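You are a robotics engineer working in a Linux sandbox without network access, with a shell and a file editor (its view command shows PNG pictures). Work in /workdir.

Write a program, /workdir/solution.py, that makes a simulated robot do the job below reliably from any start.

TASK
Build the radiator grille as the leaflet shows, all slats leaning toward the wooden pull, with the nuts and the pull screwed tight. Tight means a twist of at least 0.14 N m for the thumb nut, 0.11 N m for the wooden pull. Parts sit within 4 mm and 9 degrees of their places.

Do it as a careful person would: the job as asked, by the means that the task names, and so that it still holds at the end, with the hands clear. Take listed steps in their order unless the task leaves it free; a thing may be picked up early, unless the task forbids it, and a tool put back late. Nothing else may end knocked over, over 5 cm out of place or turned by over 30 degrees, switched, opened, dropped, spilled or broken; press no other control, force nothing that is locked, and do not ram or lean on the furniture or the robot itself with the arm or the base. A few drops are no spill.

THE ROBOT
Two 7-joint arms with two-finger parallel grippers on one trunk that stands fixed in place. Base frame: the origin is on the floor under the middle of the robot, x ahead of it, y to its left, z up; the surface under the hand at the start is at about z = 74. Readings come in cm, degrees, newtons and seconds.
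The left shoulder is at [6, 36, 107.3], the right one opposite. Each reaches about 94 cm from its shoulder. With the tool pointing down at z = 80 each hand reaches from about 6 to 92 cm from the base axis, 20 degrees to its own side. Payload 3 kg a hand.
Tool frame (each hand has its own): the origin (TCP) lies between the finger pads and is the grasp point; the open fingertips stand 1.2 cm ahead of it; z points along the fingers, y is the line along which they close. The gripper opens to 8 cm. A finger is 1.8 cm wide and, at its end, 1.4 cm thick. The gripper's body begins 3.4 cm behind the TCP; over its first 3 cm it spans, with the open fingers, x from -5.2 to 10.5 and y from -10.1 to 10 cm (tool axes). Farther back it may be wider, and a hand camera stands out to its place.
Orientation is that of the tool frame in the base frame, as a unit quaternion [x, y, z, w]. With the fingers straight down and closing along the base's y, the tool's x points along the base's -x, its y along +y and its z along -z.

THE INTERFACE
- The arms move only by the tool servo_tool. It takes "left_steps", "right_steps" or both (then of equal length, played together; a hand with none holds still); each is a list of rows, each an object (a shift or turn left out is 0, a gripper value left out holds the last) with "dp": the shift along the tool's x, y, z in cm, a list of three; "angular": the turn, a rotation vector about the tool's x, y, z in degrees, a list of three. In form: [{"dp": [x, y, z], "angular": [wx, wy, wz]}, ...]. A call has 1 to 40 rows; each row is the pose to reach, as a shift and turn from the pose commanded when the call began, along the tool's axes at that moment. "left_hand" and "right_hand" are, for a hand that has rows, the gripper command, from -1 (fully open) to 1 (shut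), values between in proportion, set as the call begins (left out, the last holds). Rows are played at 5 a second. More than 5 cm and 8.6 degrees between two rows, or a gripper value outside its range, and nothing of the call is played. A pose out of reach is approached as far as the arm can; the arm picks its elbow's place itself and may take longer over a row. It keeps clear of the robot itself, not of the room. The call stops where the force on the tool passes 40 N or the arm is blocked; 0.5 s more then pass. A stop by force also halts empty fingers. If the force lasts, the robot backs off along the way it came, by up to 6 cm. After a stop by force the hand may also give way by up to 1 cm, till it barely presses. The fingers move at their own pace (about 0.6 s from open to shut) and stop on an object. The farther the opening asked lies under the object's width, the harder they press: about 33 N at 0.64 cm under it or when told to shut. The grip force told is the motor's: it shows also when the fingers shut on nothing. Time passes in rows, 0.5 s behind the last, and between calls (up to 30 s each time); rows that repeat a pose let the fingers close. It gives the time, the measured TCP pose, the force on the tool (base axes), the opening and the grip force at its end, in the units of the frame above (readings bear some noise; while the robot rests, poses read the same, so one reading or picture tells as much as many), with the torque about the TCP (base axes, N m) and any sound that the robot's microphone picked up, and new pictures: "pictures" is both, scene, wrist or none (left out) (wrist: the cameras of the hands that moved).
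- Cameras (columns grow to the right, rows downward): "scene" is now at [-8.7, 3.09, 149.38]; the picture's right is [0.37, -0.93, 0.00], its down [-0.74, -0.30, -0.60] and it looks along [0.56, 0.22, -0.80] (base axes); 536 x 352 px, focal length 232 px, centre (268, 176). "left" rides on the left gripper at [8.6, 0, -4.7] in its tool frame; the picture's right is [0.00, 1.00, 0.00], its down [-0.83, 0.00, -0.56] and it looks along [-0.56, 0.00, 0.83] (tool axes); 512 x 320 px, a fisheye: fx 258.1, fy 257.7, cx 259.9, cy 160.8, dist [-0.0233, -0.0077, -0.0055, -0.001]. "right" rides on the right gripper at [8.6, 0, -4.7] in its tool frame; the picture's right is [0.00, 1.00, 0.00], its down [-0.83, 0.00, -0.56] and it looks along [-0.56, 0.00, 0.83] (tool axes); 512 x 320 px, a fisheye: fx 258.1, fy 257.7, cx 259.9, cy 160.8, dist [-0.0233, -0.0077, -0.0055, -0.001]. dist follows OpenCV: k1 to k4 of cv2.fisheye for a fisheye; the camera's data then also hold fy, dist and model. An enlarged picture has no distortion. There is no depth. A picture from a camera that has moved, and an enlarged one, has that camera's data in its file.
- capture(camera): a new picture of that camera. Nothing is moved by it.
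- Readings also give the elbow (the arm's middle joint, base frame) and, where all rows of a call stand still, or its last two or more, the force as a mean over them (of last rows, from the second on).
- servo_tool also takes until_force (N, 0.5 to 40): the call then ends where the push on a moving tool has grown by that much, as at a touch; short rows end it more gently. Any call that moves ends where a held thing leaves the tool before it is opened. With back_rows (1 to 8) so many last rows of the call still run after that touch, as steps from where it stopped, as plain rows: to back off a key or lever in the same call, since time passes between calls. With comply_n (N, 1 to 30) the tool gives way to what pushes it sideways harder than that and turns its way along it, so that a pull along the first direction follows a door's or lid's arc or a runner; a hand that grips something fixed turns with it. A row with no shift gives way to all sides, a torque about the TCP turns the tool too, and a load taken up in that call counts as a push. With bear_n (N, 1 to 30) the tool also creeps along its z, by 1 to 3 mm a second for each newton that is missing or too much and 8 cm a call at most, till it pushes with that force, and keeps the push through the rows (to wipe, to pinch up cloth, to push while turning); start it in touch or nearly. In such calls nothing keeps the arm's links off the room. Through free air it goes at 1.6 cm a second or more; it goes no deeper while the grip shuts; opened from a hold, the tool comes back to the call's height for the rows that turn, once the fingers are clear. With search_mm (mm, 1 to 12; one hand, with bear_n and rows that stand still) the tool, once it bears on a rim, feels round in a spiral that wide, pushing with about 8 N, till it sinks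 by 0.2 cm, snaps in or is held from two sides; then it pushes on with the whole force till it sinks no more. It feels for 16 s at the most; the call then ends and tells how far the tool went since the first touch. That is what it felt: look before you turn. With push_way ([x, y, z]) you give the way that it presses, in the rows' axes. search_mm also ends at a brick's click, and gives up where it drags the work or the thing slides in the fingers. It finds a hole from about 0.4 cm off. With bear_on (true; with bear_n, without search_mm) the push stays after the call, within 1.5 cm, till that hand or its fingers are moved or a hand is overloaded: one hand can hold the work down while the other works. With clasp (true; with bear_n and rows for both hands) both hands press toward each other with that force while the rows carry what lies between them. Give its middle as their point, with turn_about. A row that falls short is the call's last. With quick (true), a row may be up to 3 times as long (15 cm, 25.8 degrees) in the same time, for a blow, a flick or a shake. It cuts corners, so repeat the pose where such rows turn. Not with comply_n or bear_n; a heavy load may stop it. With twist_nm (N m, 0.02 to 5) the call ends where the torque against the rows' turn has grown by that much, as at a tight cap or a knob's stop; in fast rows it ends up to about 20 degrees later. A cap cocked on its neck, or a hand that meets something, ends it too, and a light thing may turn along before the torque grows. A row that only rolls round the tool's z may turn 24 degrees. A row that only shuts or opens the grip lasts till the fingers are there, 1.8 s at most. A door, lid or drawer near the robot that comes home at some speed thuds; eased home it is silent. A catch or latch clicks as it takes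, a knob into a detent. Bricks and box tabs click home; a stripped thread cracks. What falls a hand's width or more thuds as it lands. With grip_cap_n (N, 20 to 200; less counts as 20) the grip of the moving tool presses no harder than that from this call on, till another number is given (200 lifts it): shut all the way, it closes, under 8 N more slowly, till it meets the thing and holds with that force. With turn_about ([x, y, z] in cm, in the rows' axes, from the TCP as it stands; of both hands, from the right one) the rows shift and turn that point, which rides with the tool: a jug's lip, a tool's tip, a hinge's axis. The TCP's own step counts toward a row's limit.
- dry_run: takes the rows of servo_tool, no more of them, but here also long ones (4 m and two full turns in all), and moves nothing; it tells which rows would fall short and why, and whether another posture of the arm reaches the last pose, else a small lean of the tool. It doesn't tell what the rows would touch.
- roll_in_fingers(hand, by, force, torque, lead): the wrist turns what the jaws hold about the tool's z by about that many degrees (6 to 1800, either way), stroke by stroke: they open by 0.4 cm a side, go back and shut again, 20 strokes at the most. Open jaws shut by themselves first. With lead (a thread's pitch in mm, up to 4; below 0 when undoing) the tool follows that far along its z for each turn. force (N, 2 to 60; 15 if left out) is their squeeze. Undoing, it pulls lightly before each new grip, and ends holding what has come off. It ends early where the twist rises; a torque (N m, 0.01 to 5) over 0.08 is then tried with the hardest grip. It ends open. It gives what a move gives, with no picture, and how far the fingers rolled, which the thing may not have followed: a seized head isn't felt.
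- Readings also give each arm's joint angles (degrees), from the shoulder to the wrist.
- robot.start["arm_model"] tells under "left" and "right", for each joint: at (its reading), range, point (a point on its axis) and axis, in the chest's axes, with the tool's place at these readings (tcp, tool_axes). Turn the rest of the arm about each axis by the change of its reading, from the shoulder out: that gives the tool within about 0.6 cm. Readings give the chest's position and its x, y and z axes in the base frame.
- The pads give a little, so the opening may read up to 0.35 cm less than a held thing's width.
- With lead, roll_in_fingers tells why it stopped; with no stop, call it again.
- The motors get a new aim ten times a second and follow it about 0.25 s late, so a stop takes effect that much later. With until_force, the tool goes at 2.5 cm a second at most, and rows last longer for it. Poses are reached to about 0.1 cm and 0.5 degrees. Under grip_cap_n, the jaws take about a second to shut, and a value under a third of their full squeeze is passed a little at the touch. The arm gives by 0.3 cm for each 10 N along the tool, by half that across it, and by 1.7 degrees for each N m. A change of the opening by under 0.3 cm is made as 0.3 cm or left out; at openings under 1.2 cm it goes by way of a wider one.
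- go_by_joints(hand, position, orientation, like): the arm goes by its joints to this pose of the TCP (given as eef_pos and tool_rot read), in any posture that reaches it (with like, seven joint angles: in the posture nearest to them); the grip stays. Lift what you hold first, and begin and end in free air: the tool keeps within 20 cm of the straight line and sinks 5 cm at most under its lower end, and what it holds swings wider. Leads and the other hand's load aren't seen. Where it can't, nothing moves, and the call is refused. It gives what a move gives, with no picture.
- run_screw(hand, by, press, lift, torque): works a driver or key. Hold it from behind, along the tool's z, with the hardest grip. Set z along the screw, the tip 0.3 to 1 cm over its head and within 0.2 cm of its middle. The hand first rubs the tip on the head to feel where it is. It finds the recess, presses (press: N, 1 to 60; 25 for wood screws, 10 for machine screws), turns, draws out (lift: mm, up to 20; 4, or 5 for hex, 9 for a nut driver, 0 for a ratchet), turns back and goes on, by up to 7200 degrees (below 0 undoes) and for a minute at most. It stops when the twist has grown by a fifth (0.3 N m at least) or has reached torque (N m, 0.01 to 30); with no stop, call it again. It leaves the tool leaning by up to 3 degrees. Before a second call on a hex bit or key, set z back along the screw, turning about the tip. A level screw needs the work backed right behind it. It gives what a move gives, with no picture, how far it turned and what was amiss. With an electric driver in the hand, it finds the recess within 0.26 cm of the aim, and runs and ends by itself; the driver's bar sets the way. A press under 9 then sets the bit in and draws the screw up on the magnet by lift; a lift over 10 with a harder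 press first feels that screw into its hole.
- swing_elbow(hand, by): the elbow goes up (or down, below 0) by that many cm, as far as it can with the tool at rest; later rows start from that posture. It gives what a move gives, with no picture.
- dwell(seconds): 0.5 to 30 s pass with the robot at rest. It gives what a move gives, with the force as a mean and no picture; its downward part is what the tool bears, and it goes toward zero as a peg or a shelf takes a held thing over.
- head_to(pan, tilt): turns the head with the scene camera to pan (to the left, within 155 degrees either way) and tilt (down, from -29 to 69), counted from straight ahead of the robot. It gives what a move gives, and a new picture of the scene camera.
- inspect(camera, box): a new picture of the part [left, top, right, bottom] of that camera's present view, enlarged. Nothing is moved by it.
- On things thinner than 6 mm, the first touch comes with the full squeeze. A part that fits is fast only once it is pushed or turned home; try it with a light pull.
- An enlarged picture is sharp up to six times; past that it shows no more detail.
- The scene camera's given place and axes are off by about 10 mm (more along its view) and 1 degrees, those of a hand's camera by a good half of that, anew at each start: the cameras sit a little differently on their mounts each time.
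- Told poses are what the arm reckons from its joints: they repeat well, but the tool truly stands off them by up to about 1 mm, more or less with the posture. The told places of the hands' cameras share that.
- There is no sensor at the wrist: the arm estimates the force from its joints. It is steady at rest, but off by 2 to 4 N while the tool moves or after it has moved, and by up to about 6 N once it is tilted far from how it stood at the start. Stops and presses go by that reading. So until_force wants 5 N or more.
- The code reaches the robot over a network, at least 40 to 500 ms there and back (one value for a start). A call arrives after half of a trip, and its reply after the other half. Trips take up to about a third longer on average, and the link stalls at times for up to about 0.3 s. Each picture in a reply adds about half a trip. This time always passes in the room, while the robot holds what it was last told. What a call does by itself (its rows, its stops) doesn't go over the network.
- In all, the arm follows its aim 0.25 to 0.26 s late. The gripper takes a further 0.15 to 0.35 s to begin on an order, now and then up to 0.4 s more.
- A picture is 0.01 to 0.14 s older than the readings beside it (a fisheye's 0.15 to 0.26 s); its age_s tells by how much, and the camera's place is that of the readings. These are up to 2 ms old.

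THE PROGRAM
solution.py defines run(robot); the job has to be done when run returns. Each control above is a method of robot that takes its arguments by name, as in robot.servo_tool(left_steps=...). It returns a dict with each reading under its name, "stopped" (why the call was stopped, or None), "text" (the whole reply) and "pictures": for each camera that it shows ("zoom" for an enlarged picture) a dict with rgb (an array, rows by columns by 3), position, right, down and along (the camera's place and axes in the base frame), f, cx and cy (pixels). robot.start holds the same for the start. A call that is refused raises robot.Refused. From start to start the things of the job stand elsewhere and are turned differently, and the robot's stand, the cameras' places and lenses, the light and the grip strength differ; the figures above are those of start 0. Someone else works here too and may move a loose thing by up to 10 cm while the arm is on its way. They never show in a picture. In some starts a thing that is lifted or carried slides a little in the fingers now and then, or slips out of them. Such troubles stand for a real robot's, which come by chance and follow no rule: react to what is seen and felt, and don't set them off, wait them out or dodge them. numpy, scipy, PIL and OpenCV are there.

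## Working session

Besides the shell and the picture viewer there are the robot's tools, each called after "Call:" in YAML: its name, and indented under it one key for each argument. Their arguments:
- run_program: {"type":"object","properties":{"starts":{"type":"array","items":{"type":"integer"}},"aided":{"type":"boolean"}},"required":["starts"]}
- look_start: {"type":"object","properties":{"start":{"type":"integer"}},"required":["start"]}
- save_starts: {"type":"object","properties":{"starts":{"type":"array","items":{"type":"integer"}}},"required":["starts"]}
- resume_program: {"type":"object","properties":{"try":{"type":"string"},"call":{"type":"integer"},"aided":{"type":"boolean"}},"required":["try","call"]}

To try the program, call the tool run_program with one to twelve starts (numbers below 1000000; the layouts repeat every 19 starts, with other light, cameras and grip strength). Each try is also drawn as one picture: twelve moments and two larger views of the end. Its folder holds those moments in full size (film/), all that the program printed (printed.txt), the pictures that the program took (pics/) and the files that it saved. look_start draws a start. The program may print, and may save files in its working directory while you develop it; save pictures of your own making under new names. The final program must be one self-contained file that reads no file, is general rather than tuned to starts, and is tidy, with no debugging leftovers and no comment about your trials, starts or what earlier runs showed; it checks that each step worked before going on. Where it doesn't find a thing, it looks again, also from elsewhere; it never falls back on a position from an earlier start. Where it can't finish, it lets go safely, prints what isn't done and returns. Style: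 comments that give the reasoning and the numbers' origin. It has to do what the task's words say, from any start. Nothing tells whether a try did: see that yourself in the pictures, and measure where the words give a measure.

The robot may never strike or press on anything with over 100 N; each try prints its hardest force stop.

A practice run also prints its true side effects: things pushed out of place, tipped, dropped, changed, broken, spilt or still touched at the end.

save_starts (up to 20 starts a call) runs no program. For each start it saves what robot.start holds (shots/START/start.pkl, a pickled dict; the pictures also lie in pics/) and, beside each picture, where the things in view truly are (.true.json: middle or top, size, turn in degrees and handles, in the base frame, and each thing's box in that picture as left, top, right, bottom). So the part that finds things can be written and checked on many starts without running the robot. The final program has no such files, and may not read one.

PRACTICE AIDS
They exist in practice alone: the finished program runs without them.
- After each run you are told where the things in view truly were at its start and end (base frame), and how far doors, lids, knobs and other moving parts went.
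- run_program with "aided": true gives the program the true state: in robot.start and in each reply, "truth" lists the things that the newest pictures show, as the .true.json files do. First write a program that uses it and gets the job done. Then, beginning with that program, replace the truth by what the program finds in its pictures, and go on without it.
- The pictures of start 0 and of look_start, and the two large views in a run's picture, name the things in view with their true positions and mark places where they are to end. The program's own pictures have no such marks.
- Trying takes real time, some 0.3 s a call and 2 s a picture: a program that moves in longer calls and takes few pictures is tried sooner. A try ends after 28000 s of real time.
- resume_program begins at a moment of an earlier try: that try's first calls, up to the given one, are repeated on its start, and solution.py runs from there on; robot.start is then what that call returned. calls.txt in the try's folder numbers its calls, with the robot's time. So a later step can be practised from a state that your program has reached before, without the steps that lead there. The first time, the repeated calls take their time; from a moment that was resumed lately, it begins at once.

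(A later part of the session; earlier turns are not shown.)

Call:
run_program:
  starts: [19,20,21,22,23,24,25,26,27,28]

```text
start 19: the program ran to its end; ended at 8 s after 8 calls; force stops 0; side effects: none; picture: runs/013_start19/film.png
truly, at the start (base frame, cm): grille frame middle [53.7, 25.5, 77.1], turned -97.0 degrees; slotted rail middle [32.1, 30.2, 75.5], turned -86.0 degrees; cover strip middle [49.5, 2.2, 75.6], turned 0.0 degrees; slotted rail middle [37.9, 26.8, 75.5], turned -90.0 degrees; cover strip middle [49.5, -3.2, 75.6], turned 0.0 degrees; louvre slat middle [35.1, 60.9, 75.8], turned -7.0 degrees; louvre slat middle [38.0, 60.5, 75.8], turned -7.0 degrees; louvre slat middle [41.0, 60.1, 75.8], turned -7.0 degrees; louvre slat middle [44.0, 59.8, 75.8], turned -7.0 degrees; louvre slat middle [47.0, 59.4, 75.8], turned -7.0 degrees; louvre slat middle [50.0, 59.0, 75.8], turned -7.0 degrees; louvre slat middle [52.9, 58.7, 75.8], turned -7.0 degrees; louvre slat middle [55.9, 58.3, 75.8], turned -7.0 degrees; louvre slat middle [58.9, 57.9, 75.8], turned -7.0 degrees; louvre slat middle [61.9, 57.6, 75.8], turned -7.0 degrees; louvre slat middle [64.8, 57.2, 75.8], turned -7.0 degrees
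truly, at the end (base frame, cm): grille frame middle [53.7, 25.5, 77.1], turned -97.0 degrees; slotted rail middle [32.1, 30.2, 75.5], turned -86.0 degrees; cover strip middle [49.5, 2.2, 75.6], turned 0.0 degrees; slotted rail middle [37.9, 26.8, 75.5], turned -90.0 degrees; cover strip middle [49.5, -3.2, 75.6], turned 0.0 degrees; louvre slat middle [35.1, 60.9, 75.8], turned -7.0 degrees; louvre slat middle [38.0, 60.5, 75.8], turned -7.0 degrees; louvre slat middle [41.0, 60.1, 75.8], turned -7.0 degrees; louvre slat middle [44.0, 59.8, 75.8], turned -7.0 degrees; louvre slat middle [47.0, 59.4, 75.8], turned -7.0 degrees; louvre slat middle [50.0, 59.0, 75.8], turned -7.0 degrees; louvre slat middle [52.9, 58.7, 75.8], turned -7.0 degrees; louvre slat middle [55.9, 58.3, 75.8], turned -7.0 degrees; louvre slat middle [58.9, 57.9, 75.8], turned -7.0 degrees; louvre slat middle [61.9, 57.6, 75.8], turned -7.0 degrees; louvre slat middle [64.8, 57.2, 75.8], turned -7.0 degrees
start gaps [array([-3.58]), array([15.47])]
right travel [ 48. -36. 124.] cost 0.44 [[ 10. -25.  -8. 119.  -3.  86.   3.]]
left travel [ 48.  36. 124.] cost 0.61 [[-22. -26.  17. 119.   7.  86.  -7.]]

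start 20: the program ran to its end; ended at 8 s after 8 calls; force stops 0; side effects: none; picture: runs/013_start20/film.png
truly, at the start (base frame, cm): grille frame middle [60.0, 16.5, 77.1], turned -95.0 degrees; slotted rail middle [36.1, 25.5, 75.5], turned -88.0 degrees; cover strip middle [53.4, -9.4, 75.6], turned 2.0 degrees; slotted rail middle [44.2, 15.1, 75.5], turned -87.0 degrees; cover strip middle [53.6, -14.8, 75.6], turned 2.0 degrees; louvre slat middle [43.5, 48.8, 75.8], turned -2.0 degrees; louvre slat middle [46.5, 48.7, 75.8], turned -2.0 degrees; louvre slat middle [49.5, 48.6, 75.8], turned -2.0 degrees; louvre slat middle [52.5, 48.5, 75.8], turned -2.0 degrees; louvre slat middle [55.5, 48.5, 75.8], turned -2.0 degrees; louvre slat middle [58.5, 48.4, 75.8], turned -2.0 degrees; louvre slat middle [61.5, 48.3, 75.8], turned -2.0 degrees; louvre slat middle [64.5, 48.2, 75.8], turned -2.0 degrees; louvre slat middle [67.5, 48.1, 75.8], turned -2.0 degrees; louvre slat middle [70.5, 48.0, 75.8], turned -2.0 degrees; louvre slat middle [73.5, 47.9, 75.8], turned -2.0 degrees
truly, at the end (base frame, cm): grille frame middle [60.0, 16.5, 77.1], turned -95.0 degrees; slotted rail middle [36.1, 25.5, 75.5], turned -88.0 degrees; cover strip middle [53.4, -9.4, 75.6], turned 2.0 degrees; slotted rail middle [44.2, 15.1, 75.5], turned -87.0 degrees; cover strip middle [53.6, -14.8, 75.6], turned 2.0 degrees; louvre slat middle [43.5, 48.8, 75.8], turned -2.0 degrees; louvre slat middle [46.5, 48.7, 75.8], turned -2.0 degrees; louvre slat middle [49.5, 48.6, 75.8], turned -2.0 degrees; louvre slat middle [52.5, 48.5, 75.8], turned -2.0 degrees; louvre slat middle [55.5, 48.5, 75.8], turned -2.0 degrees; louvre slat middle [58.5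, 48.4, 75.8], turned -2.0 degrees; louvre slat middle [61.5, 48.3, 75.8], turned -2.0 degrees; louvre slat middle [64.5, 48.2, 75.8], turned -2.0 degrees; louvre slat middle [67.5, 48.1, 75.8], turned -2.0 degrees; louvre slat middle [70.5, 48.0, 75.8], turned -2.0 degrees; louvre slat middle [73.5, 47.9, 75.8], turned -2.0 degrees
start gaps [array([1.65]), array([17.97])]
right travel [ 48. -36. 124.] cost 0.34 [[  3. -25.  -2. 119.  -1.  86.   1.]]
left travel [ 48.  36. 124.] cost 0.37 [[-22. -26.  17. 119.   7.  86.  -7.]]

start 21: the program ran to its end; ended at 8 s after 8 calls; force stops 0; side effects: none; picture: runs/013_start21/film.png
truly, at the start (base frame, cm): grille frame middle [53.1, 21.8, 77.1], turned -92.0 degrees; slotted rail middle [32.7, 28.0, 75.5], turned -98.0 degrees; cover strip middle [49.5, -2.8, 75.6], turned 0.0 degrees; slotted rail middle [39.0, 20.0, 75.5], turned -90.0 degrees; cover strip middle [49.5, -8.2, 75.6], turned 0.0 degrees; louvre slat middle [34.0, 57.4, 75.8], turned -7.0 degrees; louvre slat middle [37.0, 57.0, 75.8], turned -7.0 degrees; louvre slat middle [40.0, 56.7, 75.8], turned -7.0 degrees; louvre slat middle [43.0, 56.3, 75.8], turned -7.0 degrees; louvre slat middle [46.0, 56.0, 75.8], turned -7.0 degrees; louvre slat middle [48.9, 55.6, 75.8], turned -7.0 degrees; louvre slat middle [51.9, 55.3, 75.8], turned -7.0 degrees; louvre slat middle [54.9, 54.9, 75.8], turned -7.0 degrees; louvre slat middle [57.9, 54.6, 75.8], turned -7.0 degrees; louvre slat middle [60.9, 54.2, 75.8], turned -7.0 degrees; louvre slat middle [63.8, 53.9, 75.8], turned -7.0 degrees
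truly, at the end (base frame, cm): grille frame middle [53.1, 21.8, 77.1], turned -92.0 degrees; slotted rail middle [32.7, 28.0, 75.5], turned -98.0 degrees; cover strip middle [49.5, -2.8, 75.6], turned 0.0 degrees; slotted rail middle [39.0, 20.0, 75.5], turned -90.0 degrees; cover strip middle [49.5, -8.2, 75.6], turned 0.0 degrees; louvre slat middle [34.0, 57.4, 75.8], turned -7.0 degrees; louvre slat middle [37.0, 57.0, 75.8], turned -7.0 degrees; louvre slat middle [40.0, 56.7, 75.8], turned -7.0 degrees; louvre slat middle [43.0, 56.3, 75.8], turned -7.0 degrees; louvre slat middle [46.0, 56.0, 75.8], turned -7.0 degrees; louvre slat middle [48.9, 55.6, 75.8], turned -7.0 degrees; louvre slat middle [51.9, 55.3, 75.8], turned -7.0 degrees; louvre slat middle [54.9, 54.9, 75.8], turned -7.0 degrees; louvre slat middle [57.9, 54.6, 75.8], turned -7.0 degrees; louvre slat middle [60.9, 54.2, 75.8], turned -7.0 degrees; louvre slat middle [63.8, 53.9, 75.8], turned -7.0 degrees
start gaps [array([2.34]), array([14.48])]
right travel [ 48. -36. 124.] cost 0.44 [[ 10. -25.  -7. 119.  -3.  86.   3.]]
left travel [ 48.  36. 124.] cost 0.42 [[-22. -26.  17. 119.   7.  86.  -7.]]

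start 22: the program ran to its end; ended at 8 s after 8 calls; force stops 0; side effects: none; picture: runs/013_start22/film.png
truly, at the start (base frame, cm): grille frame middle [55.3, 12.2, 77.1], turned -91.0 degrees; slotted rail middle [34.4, 10.4, 75.5], turned -91.0 degrees; cover strip middle [50.5, -12.1, 75.6], turned -2.0 degrees; slotted rail middle [42.2, 15.3, 75.5], turned -91.0 degrees; cover strip middle [50.3, -17.5, 75.6], turned -2.0 degrees; louvre slat middle [34.6, 42.7, 75.8], turned 8.0 degrees; louvre slat middle [37.6, 43.1, 75.8], turned 8.0 degrees; louvre slat middle [40.5, 43.6, 75.8], turned 8.0 degrees; louvre slat middle [43.5, 44.0, 75.8], turned 8.0 degrees; louvre slat middle [46.5, 44.4, 75.8], turned 8.0 degrees; louvre slat middle [49.4, 44.9, 75.8], turned 8.0 degrees; louvre slat middle [52.4, 45.3, 75.8], turned 8.0 degrees; louvre slat middle [55.4, 45.7, 75.8], turned 8.0 degrees; louvre slat middle [58.3, 46.1, 75.8], turned 8.0 degrees; louvre slat middle [61.3, 46.6, 75.8], turned 8.0 degrees; louvre slat middle [64.3, 47.0, 75.8], turned 8.0 degrees
truly, at the end (base frame, cm): grille frame middle [55.3, 12.2, 77.1], turned -91.0 degrees; slotted rail middle [34.4, 10.4, 75.5], turned -91.0 degrees; cover strip middle [50.5, -12.1, 75.6], turned -2.0 degrees; slotted rail middle [42.2, 15.3, 75.5], turned -91.0 degrees; cover strip middle [50.3, -17.5, 75.6], turned -2.0 degrees; louvre slat middle [34.6, 42.7, 75.8], turned 8.0 degrees; louvre slat middle [37.6, 43.1, 75.8], turned 8.0 degrees; louvre slat middle [40.5, 43.6, 75.8], turned 8.0 degrees; louvre slat middle [43.5, 44.0, 75.8], turned 8.0 degrees; louvre slat middle [46.5, 44.4, 75.8], turned 8.0 degrees; louvre slat middle [49.4, 44.9,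 75.8], turned 8.0 degrees; louvre slat middle [52.4, 45.3, 75.8], turned 8.0 degrees; louvre slat middle [55.4, 45.7, 75.8], turned 8.0 degrees; louvre slat middle [58.3, 46.1, 75.8], turned 8.0 degrees; louvre slat middle [61.3, 46.6, 75.8], turned 8.0 degrees; louvre slat middle [64.3, 47.0, 75.8], turned 8.0 degrees
start gaps [array([4.24]), array([14.71])]
right travel [ 48. -36. 124.] cost 0.31 [[  3. -25.  -3. 119.  -1.  86.   1.]]
left travel [ 48.  36. 124.] cost 0.46 [[-22. -26.  17. 119.   7.  86.  -7.]]

start 23: the program ran to its end; ended at 7 s after 8 calls; force stops 0; side effects: none; picture: runs/013_start23/film.png
truly, at the start (base frame, cm): grille frame middle [62.0, 16.0, 77.1], turned -90.0 degrees; slotted rail middle [36.4, 20.8, 75.5], turned -90.0 degrees; cover strip middle [58.2, -8.4, 75.6], turned -1.0 degrees; slotted rail middle [43.9, 14.3, 75.5], turned -91.0 degrees; cover strip middle [58.1, -13.8, 75.6], turned -1.0 degrees; louvre slat middle [36.8, 49.5, 75.8], turned 1.0 degrees; louvre slat middle [39.8, 49.5, 75.8], turned 1.0 degrees; louvre slat middle [42.8, 49.6, 75.8], turned 1.0 degrees; louvre slat middle [45.8, 49.6, 75.8], turned 1.0 degrees; louvre slat middle [48.8, 49.7, 75.8], turned 1.0 degrees; louvre slat middle [51.8, 49.7, 75.8], turned 1.0 degrees; louvre slat middle [54.8, 49.8, 75.8], turned 1.0 degrees; louvre slat middle [57.8, 49.8, 75.8], turned 1.0 degrees; louvre slat middle [60.8, 49.9, 75.8], turned 1.0 degrees; louvre slat middle [63.8, 49.9, 75.8], turned 1.0 degrees; louvre slat middle [66.8, 50.0, 75.8], turned 1.0 degrees
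truly, at the end (base frame, cm): grille frame middle [62.0, 16.0, 77.1], turned -90.0 degrees; slotted rail middle [36.4, 20.8, 75.5], turned -90.0 degrees; cover strip middle [58.2, -8.4, 75.6], turned -1.0 degrees; slotted rail middle [43.9, 14.3, 75.5], turned -91.0 degrees; cover strip middle [58.1, -13.8, 75.6], turned -1.0 degrees; louvre slat middle [36.8, 49.5, 75.8], turned 1.0 degrees; louvre slat middle [39.8, 49.5, 75.8], turned 1.0 degrees; louvre slat middle [42.8, 49.6, 75.8], turned 1.0 degrees; louvre slat middle [45.8, 49.6, 75.8], turned 1.0 degrees; louvre slat middle [48.8, 49.7, 75.8], turned 1.0 degrees; louvre slat middle [51.8, 49.7, 75.8], turned 1.0 degrees; louvre slat middle [54.8, 49.8, 75.8], turned 1.0 degrees; louvre slat middle [57.8, 49.8, 75.8], turned 1.0 degrees; louvre slat middle [60.8, 49.9, 75.8], turned 1.0 degrees; louvre slat middle [63.8, 49.9, 75.8], turned 1.0 degrees; louvre slat middle [66.8, 50.0, 75.8], turned 1.0 degrees
start gaps [array([1.18]), array([16.43])]
right travel [ 48. -36. 124.] cost 0.42 [[  3. -25.  -3. 119.  -1.  86.   1.]]
left travel [ 48.  36. 124.] cost 0.41 [[-22. -26.  17. 119.   7.  86.  -7.]]

start 24: the program ran to its end; ended at 8 s after 8 calls; force stops 0; side effects: none; picture: runs/013_start24/film.png
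truly, at the start (base frame, cm): grille frame middle [57.5, 11.4, 77.1], turned 99.0 degrees; slotted rail middle [33.0, 15.9, 75.5], turned -82.0 degrees; cover strip middle [49.6, -12.3, 75.6], turned 1.0 degrees; slotted rail middle [39.8, 9.7, 75.5], turned -89.0 degrees; cover strip middle [49.7, -17.7, 75.6], turned 1.0 degrees; louvre slat middle [37.9, 45.2, 75.8], turned -8.0 degrees; louvre slat middle [40.8, 44.8, 75.8], turned -8.0 degrees; louvre slat middle [43.8, 44.4, 75.8], turned -8.0 degrees; louvre slat middle [46.8, 44.0, 75.8], turned -8.0 degrees; louvre slat middle [49.8, 43.6, 75.8], turned -8.0 degrees; louvre slat middle [52.7, 43.2, 75.8], turned -8.0 degrees; louvre slat middle [55.7, 42.8, 75.8], turned -8.0 degrees; louvre slat middle [58.7, 42.4, 75.8], turned -8.0 degrees; louvre slat middle [61.7, 42.1, 75.8], turned -8.0 degrees; louvre slat middle [64.6, 41.7, 75.8], turned -8.0 degrees; louvre slat middle [67.6, 41.3, 75.8], turned -8.0 degrees
truly, at the end (base frame, cm): grille frame middle [57.5, 11.4, 77.1], turned 99.0 degrees; slotted rail middle [33.0, 15.9, 75.5], turned -82.0 degrees; cover strip middle [49.6, -12.3, 75.6], turned 1.0 degrees; slotted rail middle [39.8, 9.7, 75.5], turned -89.0 degrees; cover strip middle [49.7, -17.7, 75.6], turned 1.0 degrees; louvre slat middle [37.9, 45.2, 75.8], turned -8.0 degrees; louvre slat middle [40.8, 44.8, 75.8], turned -8.0 degrees; louvre slat middle [43.8, 44.4, 75.8], turned -8.0 degrees; louvre slat middle [46.8, 44.0, 75.8], turned -8.0 degrees; louvre slat middle [49.8, 43.6, 75.8], turned -8.0 degrees; louvre slat middle [52.7, 43.2, 75.8], turned -8.0 degrees; louvre slat middle [55.7, 42.8, 75.8], turned -8.0 degrees; louvre slat middle [58.7, 42.4, 75.8], turned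 -8.0 degrees; louvre slat middle [61.7, 42.1, 75.8], turned -8.0 degrees; louvre slat middle [64.6, 41.7, 75.8], turned -8.0 degrees; louvre slat middle [67.6, 41.3, 75.8], turned -8.0 degrees
start gaps [array([2.38]), array([17.97])]
right travel [ 48. -36. 124.] cost 0.34 [[  3. -25.  -3. 119.  -1.  86.   1.]]
left travel [ 48.  36. 124.] cost 0.4 [[-22. -26.  17. 119.   7.  86.  -7.]]

start 25: the program ran to its end; ended at 7 s after 8 calls; force stops 0; side effects: none; picture: runs/013_start25/film.png
truly, at the start (base frame, cm): grille frame middle [62.9, 15.1, 77.1], turned -94.0 degrees; slotted rail middle [43.7, 19.3, 75.5], turned -91.0 degrees; cover strip middle [59.5, -7.8, 75.6], turned 0.0 degrees; slotted rail middle [48.7, 13.4, 75.5], turned -91.0 degrees; cover strip middle [59.5, -13.2, 75.6], turned 0.0 degrees; louvre slat middle [52.9, 53.1, 75.8], turned -11.0 degrees; louvre slat middle [55.8, 52.5, 75.8], turned -11.0 degrees; louvre slat middle [58.8, 51.9, 75.8], turned -11.0 degrees; louvre slat middle [61.7, 51.4, 75.8], turned -11.0 degrees; louvre slat middle [64.6, 50.8, 75.8], turned -11.0 degrees; louvre slat middle [67.6, 50.2, 75.8], turned -11.0 degrees; louvre slat middle [70.5, 49.6, 75.8], turned -11.0 degrees; louvre slat middle [73.5, 49.0, 75.8], turned -11.0 degrees; louvre slat middle [76.4, 48.4, 75.8], turned -11.0 degrees; louvre slat middle [79.4, 47.8, 75.8], turned -11.0 degrees; louvre slat middle [82.3, 47.2, 75.8], turned -11.0 degrees
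truly, at the end (base frame, cm): grille frame middle [62.9, 15.1, 77.1], turned -94.0 degrees; slotted rail middle [43.7, 19.3, 75.5], turned -91.0 degrees; cover strip middle [59.5, -7.8, 75.6], turned 0.0 degrees; slotted rail middle [48.7, 13.4, 75.5], turned -91.0 degrees; cover strip middle [59.5, -13.2, 75.6], turned 0.0 degrees; louvre slat middle [52.9, 53.1, 75.8], turned -11.0 degrees; louvre slat middle [55.8, 52.5, 75.8], turned -11.0 degrees; louvre slat middle [58.8, 51.9, 75.8], turned -11.0 degrees; louvre slat middle [61.7, 51.4, 75.8], turned -11.0 degrees; louvre slat middle [64.6, 50.8, 75.8], turned -11.0 degrees; louvre slat middle [67.6, 50.2, 75.8], turned -11.0 degrees; louvre slat middle [70.5, 49.6, 75.8], turned -11.0 degrees; louvre slat middle [73.5, 49.0, 75.8], turned -11.0 degrees; louvre slat middle [76.4, 48.4, 75.8], turned -11.0 degrees; louvre slat middle [79.4, 47.8, 75.8], turned -11.0 degrees; louvre slat middle [82.3, 47.2, 75.8], turned -11.0 degrees
start gaps [array([1.27]), array([13.74])]
right travel [ 48. -36. 124.] cost 0.31 [[  3. -25.  -3. 119.  -1.  86.   1.]]
left travel [ 48.  36. 124.] cost 0.44 [[-22. -26.  17. 119.   7.  86.  -7.]]

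start 26: the program ran to its end; ended at 10 s after 8 calls; force stops 0; side effects: none; picture: runs/013_start26/film.png
truly, at the start (base frame, cm): grille frame middle [48.5, 21.1, 77.1], turned -94.0 degrees; slotted rail middle [27.4, 23.8, 75.5], turned -86.0 degrees; cover strip middle [45.0, -2.2, 75.6], turned -4.0 degrees; slotted rail middle [33.4, 20.4, 75.5], turned -88.0 degrees; cover strip middle [44.7, -7.6, 75.6], turned -4.0 degrees; louvre slat middle [34.0, 55.1, 75.8], turned 4.0 degrees; louvre slat middle [37.0, 55.4, 75.8], turned 4.0 degrees; louvre slat middle [40.0, 55.6, 75.8], turned 4.0 degrees; louvre slat middle [43.0, 55.8, 75.8], turned 4.0 degrees; louvre slat middle [46.0, 56.0, 75.8], turned 4.0 degrees; louvre slat middle [49.0, 56.3, 75.8], turned 4.0 degrees; louvre slat middle [52.0, 56.5, 75.8], turned 4.0 degrees; louvre slat middle [55.0, 56.7, 75.8], turned 4.0 degrees; louvre slat middle [58.0, 57.0, 75.8], turned 4.0 degrees; louvre slat middle [61.0, 57.2, 75.8], turned 4.0 degrees; louvre slat middle [63.9, 57.4, 75.8], turned 4.0 degrees
truly, at the end (base frame, cm): grille frame middle [48.5, 21.1, 77.1], turned -94.0 degrees; slotted rail middle [27.4, 23.8, 75.5], turned -86.0 degrees; cover strip middle [45.0, -2.2, 75.6], turned -4.0 degrees; slotted rail middle [33.4, 20.4, 75.5], turned -88.0 degrees; cover strip middle [44.7, -7.6, 75.6], turned -4.0 degrees; louvre slat middle [34.0, 55.1, 75.8], turned 4.0 degrees; louvre slat middle [37.0, 55.4, 75.8], turned 4.0 degrees; louvre slat middle [40.0, 55.6, 75.8], turned 4.0 degrees; louvre slat middle [43.0, 55.8, 75.8], turned 4.0 degrees; louvre slat middle [46.0, 56.0, 75.8], turned 4.0 degrees; louvre slat middle [49.0, 56.3, 75.8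], turned 4.0 degrees; louvre slat middle [52.0, 56.5, 75.8], turned 4.0 degrees; louvre slat middle [55.0, 56.7, 75.8], turned 4.0 degrees; louvre slat middle [58.0, 57.0, 75.8], turned 4.0 degrees; louvre slat middle [61.0, 57.2, 75.8], turned 4.0 degrees; louvre slat middle [63.9, 57.4, 75.8], turned 4.0 degrees
start gaps [array([1.35]), array([17.92])]
right travel [ 48. -36. 124.] cost 0.49 [[  3. -25.  -2. 119.  -1.  86.   1.]]
left travel [ 48.  36. 124.] cost 0.36 [[-22. -26.  17. 119.   7.  86.  -7.]]

start 27: the program ran to its end; ended at 9 s after 8 calls; force stops 0; side effects: none; picture: runs/013_start27/film.png
truly, at the start (base frame, cm): grille frame middle [53.8, 10.0, 77.1], turned -88.0 degrees; slotted rail middle [26.9, 14.0, 75.5], turned -89.0 degrees; cover strip middle [42.8, -13.2, 75.6], turned 3.0 degrees; slotted rail middle [35.6, 10.9, 75.5], turned -87.0 degrees; cover strip middle [43.1, -18.6, 75.6], turned 3.0 degrees; louvre slat middle [27.1, 46.8, 75.8], turned -12.0 degrees; louvre slat middle [30.0, 46.2, 75.8], turned -12.0 degrees; louvre slat middle [32.9, 45.6, 75.8], turned -12.0 degrees; louvre slat middle [35.9, 44.9, 75.8], turned -12.0 degrees; louvre slat middle [38.8, 44.3, 75.8], turned -12.0 degrees; louvre slat middle [41.7, 43.6, 75.8], turned -12.0 degrees; louvre slat middle [44.7, 43.0, 75.8], turned -12.0 degrees; louvre slat middle [47.6, 42.4, 75.8], turned -12.0 degrees; louvre slat middle [50.5, 41.7, 75.8], turned -12.0 degrees; louvre slat middle [53.4, 41.1, 75.8], turned -12.0 degrees; louvre slat middle [56.4, 40.5, 75.8], turned -12.0 degrees
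truly, at the end (base frame, cm): grille frame middle [53.8, 10.0, 77.1], turned -88.0 degrees; slotted rail middle [26.9, 14.0, 75.5], turned -89.0 degrees; cover strip middle [42.8, -13.2, 75.6], turned 3.0 degrees; slotted rail middle [35.6, 10.9, 75.5], turned -87.0 degrees; cover strip middle [43.1, -18.6, 75.6], turned 3.0 degrees; louvre slat middle [27.1, 46.8, 75.8], turned -12.0 degrees; louvre slat middle [30.0, 46.2, 75.8], turned -12.0 degrees; louvre slat middle [32.9, 45.6, 75.8], turned -12.0 degrees; louvre slat middle [35.9, 44.9, 75.8], turned -12.0 degrees; louvre slat middle [38.8, 44.3, 75.8], turned -12.0 degrees; louvre slat middle [41.7, 43.6, 75.8], turned -12.0 degrees; louvre slat middle [44.7, 43.0, 75.8], turned -12.0 degrees; louvre slat middle [47.6, 42.4, 75.8], turned -12.0 degrees; louvre slat middle [50.5, 41.7, 75.8], turned -12.0 degrees; louvre slat middle [53.4, 41.1, 75.8], turned -12.0 degrees; louvre slat middle [56.4, 40.5, 75.8], turned -12.0 degrees
start gaps [array([1.76]), array([13.36])]
right travel [ 48. -36. 124.] cost 0.26 [[  3. -25.  -2. 119.  -1.  86.   1.]]
left travel [ 48.  36. 124.] cost 0.42 [[-22. -26.  17. 119.   7.  86.  -7.]]

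start 28: the program ran to its end; ended at 6 s after 8 calls; force stops 0; side effects: none; picture: runs/013_start28/film.png
truly, at the start (base frame, cm): grille frame middle [53.2, 22.7, 77.1], turned -89.0 degrees; slotted rail middle [30.6, 21.1, 75.5], turned -88.0 degrees; cover strip middle [47.5, -2.3, 75.6], turned -10.0 degrees; slotted rail middle [35.8, 25.0, 75.5], turned -93.0 degrees; cover strip middle [46.6, -7.6, 75.6], turned -10.0 degrees; louvre slat middle [38.7, 53.8, 75.8], turned 3.0 degrees; louvre slat middle [41.7, 54.0, 75.8], turned 3.0 degrees; louvre slat middle [44.7, 54.1, 75.8], turned 3.0 degrees; louvre slat middle [47.7, 54.3, 75.8], turned 3.0 degrees; louvre slat middle [50.7, 54.5, 75.8], turned 3.0 degrees; louvre slat middle [53.7, 54.6, 75.8], turned 3.0 degrees; louvre slat middle [56.7, 54.8, 75.8], turned 3.0 degrees; louvre slat middle [59.7, 55.0, 75.8], turned 3.0 degrees; louvre slat middle [62.7, 55.1, 75.8], turned 3.0 degrees; louvre slat middle [65.7, 55.3, 75.8], turned 3.0 degrees; louvre slat middle [68.7, 55.5, 75.8], turned 3.0 degrees
truly, at the end (base frame, cm): grille frame middle [53.2, 22.7, 77.1], turned -89.0 degrees; slotted rail middle [30.6, 21.1, 75.5], turned -88.0 degrees; cover strip middle [47.5, -2.3, 75.6], turned -10.0 degrees; slotted rail middle [35.8, 25.0, 75.5], turned -93.0 degrees; cover strip middle [46.6, -7.6, 75.6], turned -10.0 degrees; louvre slat middle [38.7, 53.8, 75.8], turned 3.0 degrees; louvre slat middle [41.7, 54.0, 75.8], turned 3.0 degrees; louvre slat middle [44.7, 54.1, 75.8], turned 3.0 degrees; louvre slat middle [47.7, 54.3, 75.8], turned 3.0 degrees; louvre slat middle [50.7, 54.5, 75.8], turned 3.0 degrees; louvre slat middle [53.7, 54.6,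 75.8], turned 3.0 degrees; louvre slat middle [56.7, 54.8, 75.8], turned 3.0 degrees; louvre slat middle [59.7, 55.0, 75.8], turned 3.0 degrees; louvre slat middle [62.7, 55.1, 75.8], turned 3.0 degrees; louvre slat middle [65.7, 55.3, 75.8], turned 3.0 degrees; louvre slat middle [68.7, 55.5, 75.8], turned 3.0 degrees
start gaps [array([1.87]), array([13.])]
right travel [ 48. -36. 124.] cost 0.39 [[  9. -25.  -7. 119.  -3.  86.   3.]]
left travel [ 48.  36. 124.] cost 0.46 [[-22. -26.  17. 119.   7.  86.  -7.]]
```

Call:
run_program:
  starts: [29,30,31,32,33,34,35,36,37]

```text
start 29: the program ran to its end; ended at 7 s after 8 calls; force stops 0; side effects: none; picture: runs/014_start29/film.png
truly, at the start (base frame, cm): grille frame middle [56.5, 10.6, 77.1], turned -81.0 degrees; slotted rail middle [33.2, 22.5, 75.5], turned -95.0 degrees; cover strip middle [49.5, -12.8, 75.6], turned 0.0 degrees; slotted rail middle [39.5, 9.9, 75.5], turned -88.0 degrees; cover strip middle [49.5, -18.2, 75.6], turned 0.0 degrees; louvre slat middle [43.5, 42.5, 75.8], turned 5.0 degrees; louvre slat middle [46.5, 42.8, 75.8], turned 5.0 degrees; louvre slat middle [49.4, 43.0, 75.8], turned 5.0 degrees; louvre slat middle [52.4, 43.3, 75.8], turned 5.0 degrees; louvre slat middle [55.4, 43.6, 75.8], turned 5.0 degrees; louvre slat middle [58.4, 43.8, 75.8], turned 5.0 degrees; louvre slat middle [61.4, 44.1, 75.8], turned 5.0 degrees; louvre slat middle [64.4, 44.4, 75.8], turned 5.0 degrees; louvre slat middle [67.4, 44.7, 75.8], turned 5.0 degrees; louvre slat middle [70.4, 44.9, 75.8], turned 5.0 degrees; louvre slat middle [73.4, 45.2, 75.8], turned 5.0 degrees
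truly, at the end (base frame, cm): grille frame middle [56.5, 10.6, 77.1], turned -81.0 degrees; slotted rail middle [33.2, 22.5, 75.5], turned -95.0 degrees; cover strip middle [49.5, -12.8, 75.6], turned 0.0 degrees; slotted rail middle [39.5, 9.9, 75.5], turned -88.0 degrees; cover strip middle [49.5, -18.2, 75.6], turned 0.0 degrees; louvre slat middle [43.5, 42.5, 75.8], turned 5.0 degrees; louvre slat middle [46.5, 42.8, 75.8], turned 5.0 degrees; louvre slat middle [49.4, 43.0, 75.8], turned 5.0 degrees; louvre slat middle [52.4, 43.3, 75.8], turned 5.0 degrees; louvre slat middle [55.4, 43.6, 75.8], turned 5.0 degrees; louvre slat middle [58.4, 43.8, 75.8], turned 5.0 degrees; louvre slat middle [61.4, 44.1, 75.8], turned 5.0 degrees; louvre slat middle [64.4, 44.4, 75.8], turned 5.0 degrees; louvre slat middle [67.4, 44.7, 75.8], turned 5.0 degrees; louvre slat middle [70.4, 44.9, 75.8], turned 5.0 degrees; louvre slat middle [73.4, 45.2, 75.8], turned 5.0 degrees
start gaps [array([4.02]), array([17.22])]
right travel [ 48. -36. 124.] cost 0.39 [[  3. -25.  -2. 119.  -1.  86.   1.]]
left travel [ 48.  36. 124.] cost 0.5 [[-22. -26.  17. 119.   7.  86.  -7.]]

start 30: the program ran to its end; ended at 8 s after 8 calls; force stops 0; side effects: none; picture: runs/014_start30/film.png
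truly, at the start (base frame, cm): grille frame middle [54.6, 11.4, 77.1], turned -84.0 degrees; slotted rail middle [32.9, 9.4, 75.5], turned -94.0 degrees; cover strip middle [52.9, -16.4, 75.6], turned 7.0 degrees; slotted rail middle [38.3, 10.2, 75.5], turned -91.0 degrees; cover strip middle [53.5, -21.7, 75.6], turned 7.0 degrees; louvre slat middle [43.3, 40.9, 75.8], turned 12.0 degrees; louvre slat middle [46.2, 41.6, 75.8], turned 12.0 degrees; louvre slat middle [49.1, 42.2, 75.8], turned 12.0 degrees; louvre slat middle [52.1, 42.8, 75.8], turned 12.0 degrees; louvre slat middle [55.0, 43.4, 75.8], turned 12.0 degrees; louvre slat middle [58.0, 44.0, 75.8], turned 12.0 degrees; louvre slat middle [60.9, 44.6, 75.8], turned 12.0 degrees; louvre slat middle [63.8, 45.2, 75.8], turned 12.0 degrees; louvre slat middle [66.8, 45.9, 75.8], turned 12.0 degrees; louvre slat middle [69.7, 46.5, 75.8], turned 12.0 degrees; louvre slat middle [72.6, 47.1, 75.8], turned 12.0 degrees
truly, at the end (base frame, cm): grille frame middle [54.6, 11.4, 77.1], turned -84.0 degrees; slotted rail middle [32.9, 9.4, 75.5], turned -94.0 degrees; cover strip middle [52.9, -16.4, 75.6], turned 7.0 degrees; slotted rail middle [38.3, 10.2, 75.5], turned -91.0 degrees; cover strip middle [53.5, -21.7, 75.6], turned 7.0 degrees; louvre slat middle [43.3, 40.9, 75.8], turned 12.0 degrees; louvre slat middle [46.2, 41.6, 75.8], turned 12.0 degrees; louvre slat middle [49.1, 42.2, 75.8], turned 12.0 degrees; louvre slat middle [52.1, 42.8, 75.8], turned 12.0 degrees; louvre slat middle [55.0, 43.4, 75.8], turned 12.0 degrees; louvre slat middle [58.0, 44.0, 75.8], turned 12.0 degrees; louvre slat middle [60.9, 44.6, 75.8], turned 12.0 degrees; louvre slat middle [63.8, 45.2, 75.8],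 turned 12.0 degrees; louvre slat middle [66.8, 45.9, 75.8], turned 12.0 degrees; louvre slat middle [69.7, 46.5, 75.8], turned 12.0 degrees; louvre slat middle [72.6, 47.1, 75.8], turned 12.0 degrees
start gaps [array([2.71]), array([14.25])]
right travel [ 48. -36. 124.] cost 0.25 [[  3. -25.  -3. 119.  -1.  86.   1.]]
left travel [ 48.  36. 124.] cost 0.46 [[-22. -26.  17. 119.   7.  86.  -7.]]

start 31: the program ran to its end; ended at 9 s after 8 calls; force stops 0; side effects: none; picture: runs/014_start31/film.png
truly, at the start (base frame, cm): grille frame middle [50.3, 17.4, 77.1], turned -91.0 degrees; slotted rail middle [27.4, 14.3, 75.5], turned -90.0 degrees; cover strip middle [44.3, -7.8, 75.6], turned 5.0 degrees; slotted rail middle [34.4, 18.7, 75.5], turned -95.0 degrees; cover strip middle [44.8, -13.2, 75.6], turned 5.0 degrees; louvre slat middle [37.6, 49.4, 75.8], turned -4.0 degrees; louvre slat middle [40.6, 49.2, 75.8], turned -4.0 degrees; louvre slat middle [43.6, 49.0, 75.8], turned -4.0 degrees; louvre slat middle [46.6, 48.8, 75.8], turned -4.0 degrees; louvre slat middle [49.6, 48.6, 75.8], turned -4.0 degrees; louvre slat middle [52.5, 48.4, 75.8], turned -4.0 degrees; louvre slat middle [55.5, 48.1, 75.8], turned -4.0 degrees; louvre slat middle [58.5, 47.9, 75.8], turned -4.0 degrees; louvre slat middle [61.5, 47.7, 75.8], turned -4.0 degrees; louvre slat middle [64.5, 47.5, 75.8], turned -4.0 degrees; louvre slat middle [67.5, 47.3, 75.8], turned -4.0 degrees
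truly, at the end (base frame, cm): grille frame middle [50.3, 17.4, 77.1], turned -91.0 degrees; slotted rail middle [27.4, 14.3, 75.5], turned -90.0 degrees; cover strip middle [44.3, -7.8, 75.6], turned 5.0 degrees; slotted rail middle [34.4, 18.7, 75.5], turned -95.0 degrees; cover strip middle [44.8, -13.2, 75.6], turned 5.0 degrees; louvre slat middle [37.6, 49.4, 75.8], turned -4.0 degrees; louvre slat middle [40.6, 49.2, 75.8], turned -4.0 degrees; louvre slat middle [43.6, 49.0, 75.8], turned -4.0 degrees; louvre slat middle [46.6, 48.8, 75.8], turned -4.0 degrees; louvre slat middle [49.6, 48.6, 75.8], turned -4.0 degrees; louvre slat middle [52.5, 48.4, 75.8], turned -4.0 degrees; louvre slat middle [55.5, 48.1, 75.8], turned -4.0 degrees; louvre slat middle [58.5, 47.9, 75.8], turned -4.0 degrees; louvre slat middle [61.5, 47.7, 75.8], turned -4.0 degrees; louvre slat middle [64.5, 47.5, 75.8], turned -4.0 degrees; louvre slat middle [67.5, 47.3, 75.8], turned -4.0 degrees
start gaps [array([1.61]), array([17.98])]
right travel [ 48. -36. 124.] cost 0.31 [[  3. -25.  -3. 119.  -1.  86.   1.]]
left travel [ 48.  36. 124.] cost 0.44 [[-22. -26.  17. 119.   7.  86.  -7.]]

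start 32: the program ran to its end; ended at 7 s after 8 calls; force stops 0; side effects: none; picture: runs/014_start32/film.png
truly, at the start (base frame, cm): grille frame middle [62.5, 17.8, 77.1], turned 90.0 degrees; slotted rail middle [44.3, 23.0, 75.5], turned -88.0 degrees; cover strip middle [59.5, -7.8, 75.6], turned 0.0 degrees; slotted rail middle [49.0, 15.0, 75.5], turned -90.0 degrees; cover strip middle [59.5, -13.2, 75.6], turned 0.0 degrees; louvre slat middle [50.1, 47.5, 75.8], turned 8.0 degrees; louvre slat middle [53.1, 47.9, 75.8], turned 8.0 degrees; louvre slat middle [56.1, 48.3, 75.8], turned 8.0 degrees; louvre slat middle [59.1, 48.7, 75.8], turned 8.0 degrees; louvre slat middle [62.0, 49.1, 75.8], turned 8.0 degrees; louvre slat middle [65.0, 49.5, 75.8], turned 8.0 degrees; louvre slat middle [68.0, 49.9, 75.8], turned 8.0 degrees; louvre slat middle [70.9, 50.3, 75.8], turned 8.0 degrees; louvre slat middle [73.9, 50.7, 75.8], turned 8.0 degrees; louvre slat middle [76.9, 51.1, 75.8], turned 8.0 degrees; louvre slat middle [79.9, 51.5, 75.8], turned 8.0 degrees
truly, at the end (base frame, cm): grille frame middle [62.5, 17.8, 77.1], turned 90.0 degrees; slotted rail middle [44.3, 23.0, 75.5], turned -88.0 degrees; cover strip middle [59.5, -7.8, 75.6], turned 0.0 degrees; slotted rail middle [49.0, 15.0, 75.5], turned -90.0 degrees; cover strip middle [59.5, -13.2, 75.6], turned 0.0 degrees; louvre slat middle [50.1, 47.5, 75.8], turned 8.0 degrees; louvre slat middle [53.1, 47.9, 75.8], turned 8.0 degrees; louvre slat middle [56.1, 48.3, 75.8], turned 8.0 degrees; louvre slat middle [59.1, 48.7, 75.8], turned 8.0 degrees; louvre slat middle [62.0, 49.1, 75.8], turned 8.0 degrees; louvre slat middle [65.0, 49.5, 75.8], turned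 8.0 degrees; louvre slat middle [68.0, 49.9, 75.8], turned 8.0 degrees; louvre slat middle [70.9, 50.3, 75.8], turned 8.0 degrees; louvre slat middle [73.9, 50.7, 75.8], turned 8.0 degrees; louvre slat middle [76.9, 51.1, 75.8], turned 8.0 degrees; louvre slat middle [79.9, 51.5, 75.8], turned 8.0 degrees
start gaps [array([2.11]), array([17.8])]
right travel [ 48. -36. 124.] cost 0.32 [[  3. -25.  -2. 119.  -1.  86.   1.]]
left travel [ 48.  36. 124.] cost 0.36 [[-22. -26.  17. 119.   7.  86.  -7.]]

start 33: the program ran to its end; ended at 8 s after 8 calls; force stops 0; side effects: none; picture: runs/014_start33/film.png
truly, at the start (base frame, cm): grille frame middle [63.7, 19.3, 77.1], turned -93.0 degrees; slotted rail middle [42.7, 21.6, 75.5], turned -92.0 degrees; cover strip middle [66.7, -4.4, 75.6], turned 1.0 degrees; slotted rail middle [47.9, 21.3, 75.5], turned -87.0 degrees; cover strip middle [66.8, -9.8, 75.6], turned 1.0 degrees; louvre slat middle [41.3, 51.7, 75.8], turned 0.0 degrees; louvre slat middle [44.3, 51.7, 75.8], turned 0.0 degrees; louvre slat middle [47.3, 51.7, 75.8], turned 0.0 degrees; louvre slat middle [50.3, 51.7, 75.8], turned 0.0 degrees; louvre slat middle [53.3, 51.7, 75.8], turned 0.0 degrees; louvre slat middle [56.3, 51.7, 75.8], turned 0.0 degrees; louvre slat middle [59.3, 51.7, 75.8], turned 0.0 degrees; louvre slat middle [62.3, 51.7, 75.8], turned 0.0 degrees; louvre slat middle [65.3, 51.7, 75.8], turned 0.0 degrees; louvre slat middle [68.3, 51.7, 75.8], turned 0.0 degrees; louvre slat middle [71.3, 51.7, 75.8], turned 0.0 degrees
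truly, at the end (base frame, cm): grille frame middle [63.7, 19.3, 77.1], turned -93.0 degrees; slotted rail middle [42.7, 21.6, 75.5], turned -92.0 degrees; cover strip middle [66.7, -4.4, 75.6], turned 1.0 degrees; slotted rail middle [47.9, 21.3, 75.5], turned -87.0 degrees; cover strip middle [66.8, -9.8, 75.6], turned 1.0 degrees; louvre slat middle [41.3, 51.7, 75.8], turned 0.0 degrees; louvre slat middle [44.3, 51.7, 75.8], turned 0.0 degrees; louvre slat middle [47.3, 51.7, 75.8], turned 0.0 degrees; louvre slat middle [50.3, 51.7, 75.8], turned 0.0 degrees; louvre slat middle [53.3, 51.7, 75.8], turned 0.0 degrees; louvre slat middle [56.3, 51.7, 75.8], turned 0.0 degrees; louvre slat middle [59.3, 51.7, 75.8], turned 0.0 degrees; louvre slat middle [62.3, 51.7, 75.8], turned 0.0 degrees; louvre slat middle [65.3, 51.7, 75.8], turned 0.0 degrees; louvre slat middle [68.3, 51.7, 75.8], turned 0.0 degrees; louvre slat middle [71.3, 51.7, 75.8], turned 0.0 degrees
start gaps [array([1.47]), array([13.05])]
right travel [ 48. -36. 124.] cost 0.4 [[ 10. -25.  -8. 119.  -3.  86.   3.]]
left travel [ 48.  36. 124.] cost 0.39 [[-22. -26.  17. 119.   7.  86.  -7.]]

start 34: the program ran to its end; ended at 9 s after 8 calls; force stops 0; side effects: none; picture: runs/014_start34/film.png
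truly, at the start (base frame, cm): grille frame middle [57.7, 24.3, 77.1], turned -88.0 degrees; slotted rail middle [39.5, 24.1, 75.5], turned -92.0 degrees; cover strip middle [54.5, 2.2, 75.6], turned 0.0 degrees; slotted rail middle [44.0, 25.0, 75.5], turned -90.0 degrees; cover strip middle [54.5, -3.2, 75.6], turned 0.0 degrees; louvre slat middle [38.3, 54.9, 75.8], turned 14.0 degrees; louvre slat middle [41.2, 55.6, 75.8], turned 14.0 degrees; louvre slat middle [44.1, 56.4, 75.8], turned 14.0 degrees; louvre slat middle [47.0, 57.1, 75.8], turned 14.0 degrees; louvre slat middle [49.9, 57.8, 75.8], turned 14.0 degrees; louvre slat middle [52.8, 58.6, 75.8], turned 14.0 degrees; louvre slat middle [55.7, 59.3, 75.8], turned 14.0 degrees; louvre slat middle [58.7, 60.0, 75.8], turned 14.0 degrees; louvre slat middle [61.6, 60.8, 75.8], turned 14.0 degrees; louvre slat middle [64.5, 61.5, 75.8], turned 14.0 degrees; louvre slat middle [67.4, 62.2, 75.8], turned 14.0 degrees
truly, at the end (base frame, cm): grille frame middle [57.7, 24.3, 77.1], turned -88.0 degrees; slotted rail middle [39.5, 24.1, 75.5], turned -92.0 degrees; cover strip middle [54.5, 2.2, 75.6], turned 0.0 degrees; slotted rail middle [44.0, 25.0, 75.5], turned -90.0 degrees; cover strip middle [54.5, -3.2, 75.6], turned 0.0 degrees; louvre slat middle [38.3, 54.9, 75.8], turned 14.0 degrees; louvre slat middle [41.2, 55.6, 75.8], turned 14.0 degrees; louvre slat middle [44.1, 56.4, 75.8], turned 14.0 degrees; louvre slat middle [47.0, 57.1, 75.8], turned 14.0 degrees; louvre slat middle [49.9, 57.8, 75.8], turned 14.0 degrees; louvre slat middle [52.8, 58.6, 75.8], turned 14.0 degrees; louvre slat middle [55.7, 59.3, 75.8], turned 14.0 degrees; louvre slat middle [58.7, 60.0, 75.8], turned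 14.0 degrees; louvre slat middle [61.6, 60.8, 75.8], turned 14.0 degrees; louvre slat middle [64.5, 61.5, 75.8], turned 14.0 degrees; louvre slat middle [67.4, 62.2, 75.8], turned 14.0 degrees
start gaps [array([-1.3]), array([17.])]
right travel [ 48. -36. 124.] cost 0.48 [[  3. -25.  -3. 119.  -1.  86.   1.]]
left travel [ 48.  36. 124.] cost 0.54 [[-22. -26.  17. 119.   7.  86.  -7.]]

start 35: the program ran to its end; ended at 8 s after 8 calls; force stops 0; side effects: none; picture: runs/014_start35/film.png
truly, at the start (base frame, cm): grille frame middle [58.5, 15.4, 77.1], turned -97.0 degrees; slotted rail middle [32.6, 25.5, 75.5], turned -96.0 degrees; cover strip middle [51.1, -7.9, 75.6], turned 0.0 degrees; slotted rail middle [39.4, 13.4, 75.5], turned -92.0 degrees; cover strip middle [51.1, -13.3, 75.6], turned 0.0 degrees; louvre slat middle [39.5, 46.1, 75.8], turned 9.0 degrees; louvre slat middle [42.5, 46.5, 75.8], turned 9.0 degrees; louvre slat middle [45.4, 47.0, 75.8], turned 9.0 degrees; louvre slat middle [48.4, 47.5, 75.8], turned 9.0 degrees; louvre slat middle [51.4, 48.0, 75.8], turned 9.0 degrees; louvre slat middle [54.3, 48.5, 75.8], turned 9.0 degrees; louvre slat middle [57.3, 49.0, 75.8], turned 9.0 degrees; louvre slat middle [60.2, 49.4, 75.8], turned 9.0 degrees; louvre slat middle [63.2, 49.9, 75.8], turned 9.0 degrees; louvre slat middle [66.2, 50.4, 75.8], turned 9.0 degrees; louvre slat middle [69.1, 50.9, 75.8], turned 9.0 degrees
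truly, at the end (base frame, cm): grille frame middle [58.5, 15.4, 77.1], turned -97.0 degrees; slotted rail middle [32.6, 25.5, 75.5], turned -96.0 degrees; cover strip middle [51.1, -7.9, 75.6], turned 0.0 degrees; slotted rail middle [39.4, 13.4, 75.5], turned -92.0 degrees; cover strip middle [51.1, -13.3, 75.6], turned 0.0 degrees; louvre slat middle [39.5, 46.1, 75.8], turned 9.0 degrees; louvre slat middle [42.5, 46.5, 75.8], turned 9.0 degrees; louvre slat middle [45.4, 47.0, 75.8], turned 9.0 degrees; louvre slat middle [48.4, 47.5, 75.8], turned 9.0 degrees; louvre slat middle [51.4, 48.0, 75.8], turned 9.0 degrees; louvre slat middle [54.3, 48.5, 75.8], turned 9.0 degrees; louvre slat middle [57.3, 49.0, 75.8], turned 9.0 degrees; louvre slat middle [60.2, 49.4, 75.8], turned 9.0 degrees; louvre slat middle [63.2, 49.9, 75.8], turned 9.0 degrees; louvre slat middle [66.2, 50.4, 75.8], turned 9.0 degrees; louvre slat middle [69.1, 50.9, 75.8], turned 9.0 degrees
start gaps [array([2.17]), array([13.33])]
right travel [ 48. -36. 124.] cost 0.42 [[ 10. -25.  -7. 119.  -3.  86.   3.]]
left travel [ 48.  36. 124.] cost 0.42 [[-22. -26.  17. 119.   7.  86.  -7.]]

start 36: the program ran to its end; ended at 8 s after 8 calls; force stops 0; side effects: none; picture: runs/014_start36/film.png
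truly, at the start (base frame, cm): grille frame middle [61.8, 24.6, 77.1], turned -90.0 degrees; slotted rail middle [41.9, 29.1, 75.5], turned -95.0 degrees; cover strip middle [60.5, -1.1, 75.6], turned -1.0 degrees; slotted rail middle [47.6, 25.6, 75.5], turned -91.0 degrees; cover strip middle [60.4, -6.5, 75.6], turned -1.0 degrees; louvre slat middle [41.1, 57.7, 75.8], turned -7.0 degrees; louvre slat middle [44.0, 57.3, 75.8], turned -7.0 degrees; louvre slat middle [47.0, 56.9, 75.8], turned -7.0 degrees; louvre slat middle [50.0, 56.6, 75.8], turned -7.0 degrees; louvre slat middle [53.0, 56.2, 75.8], turned -7.0 degrees; louvre slat middle [56.0, 55.8, 75.8], turned -7.0 degrees; louvre slat middle [58.9, 55.5, 75.8], turned -7.0 degrees; louvre slat middle [61.9, 55.1, 75.8], turned -7.0 degrees; louvre slat middle [64.9, 54.7, 75.8], turned -7.0 degrees; louvre slat middle [67.9, 54.4, 75.8], turned -7.0 degrees; louvre slat middle [70.8, 54.0, 75.8], turned -7.0 degrees
truly, at the end (base frame, cm): grille frame middle [61.8, 24.6, 77.1], turned -90.0 degrees; slotted rail middle [41.9, 29.1, 75.5], turned -95.0 degrees; cover strip middle [60.5, -1.1, 75.6], turned -1.0 degrees; slotted rail middle [47.6, 25.6, 75.5], turned -91.0 degrees; cover strip middle [60.4, -6.5, 75.6], turned -1.0 degrees; louvre slat middle [41.1, 57.7, 75.8], turned -7.0 degrees; louvre slat middle [44.0, 57.3, 75.8], turned -7.0 degrees; louvre slat middle [47.0, 56.9, 75.8], turned -7.0 degrees; louvre slat middle [50.0, 56.6, 75.8], turned -7.0 degrees; louvre slat middle [53.0, 56.2, 75.8], turned -7.0 degrees; louvre slat middle [56.0, 55.8, 75.8], turned -7.0 degrees; louvre slat middle [58.9, 55.5, 75.8], turned -7.0 degrees; louvre slat middle [61.9, 55.1, 75.8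], turned -7.0 degrees; louvre slat middle [64.9, 54.7, 75.8], turned -7.0 degrees; louvre slat middle [67.9, 54.4, 75.8], turned -7.0 degrees; louvre slat middle [70.8, 54.0, 75.8], turned -7.0 degrees
start gaps [array([1.47]), array([17.92])]
right travel [ 48. -36. 124.] cost 0.47 [[  3. -25.  -3. 119.  -1.  86.   1.]]
left travel [ 48.  36. 124.] cost 0.41 [[-22. -26.  17. 119.   7.  86.  -7.]]

start 37: the program ran to its end; ended at 8 s after 8 calls; force stops 0; side effects: none; picture: runs/014_start37/film.png
truly, at the start (base frame, cm): grille frame middle [58.2, 15.5, 77.1], turned -89.0 degrees; slotted rail middle [36.4, 23.7, 75.5], turned -85.0 degrees; cover strip middle [57.8, -8.2, 75.6], turned 1.0 degrees; slotted rail middle [44.4, 17.7, 75.5], turned -92.0 degrees; cover strip middle [57.9, -13.6, 75.6], turned 1.0 degrees; louvre slat middle [44.7, 48.6, 75.8], turned -5.0 degrees; louvre slat middle [47.7, 48.3, 75.8], turned -5.0 degrees; louvre slat middle [50.6, 48.1, 75.8], turned -5.0 degrees; louvre slat middle [53.6, 47.8, 75.8], turned -5.0 degrees; louvre slat middle [56.6, 47.6, 75.8], turned -5.0 degrees; louvre slat middle [59.6, 47.3, 75.8], turned -5.0 degrees; louvre slat middle [62.6, 47.1, 75.8], turned -5.0 degrees; louvre slat middle [65.6, 46.8, 75.8], turned -5.0 degrees; louvre slat middle [68.6, 46.6, 75.8], turned -5.0 degrees; louvre slat middle [71.6, 46.3, 75.8], turned -5.0 degrees; louvre slat middle [74.6, 46.1, 75.8], turned -5.0 degrees
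truly, at the end (base frame, cm): grille frame middle [58.2, 15.5, 77.1], turned -89.0 degrees; slotted rail middle [36.4, 23.7, 75.5], turned -85.0 degrees; cover strip middle [57.8, -8.2, 75.6], turned 1.0 degrees; slotted rail middle [44.4, 17.7, 75.5], turned -92.0 degrees; cover strip middle [57.9, -13.6, 75.6], turned 1.0 degrees; louvre slat middle [44.7, 48.6, 75.8], turned -5.0 degrees; louvre slat middle [47.7, 48.3, 75.8], turned -5.0 degrees; louvre slat middle [50.6, 48.1, 75.8], turned -5.0 degrees; louvre slat middle [53.6, 47.8, 75.8], turned -5.0 degrees; louvre slat middle [56.6, 47.6, 75.8], turned -5.0 degrees; louvre slat middle [59.6, 47.3, 75.8], turned -5.0 degrees; louvre slat middle [62.6, 47.1, 75.8], turned -5.0 degrees; louvre slat middle [65.6, 46.8, 75.8], turned -5.0 degrees; louvre slat middle [68.6, 46.6, 75.8], turned -5.0 degrees; louvre slat middle [71.6, 46.3, 75.8], turned -5.0 degrees; louvre slat middle [74.6, 46.1, 75.8], turned -5.0 degrees
start gaps [array([2.26]), array([16.69])]
right travel [ 48. -36. 124.] cost 0.37 [[  3. -25.  -3. 119.  -1.  86.   1.]]
left travel [ 48.  36. 124.] cost 0.42 [[-22. -26.  17. 119.   7.  86.  -7.]]
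```

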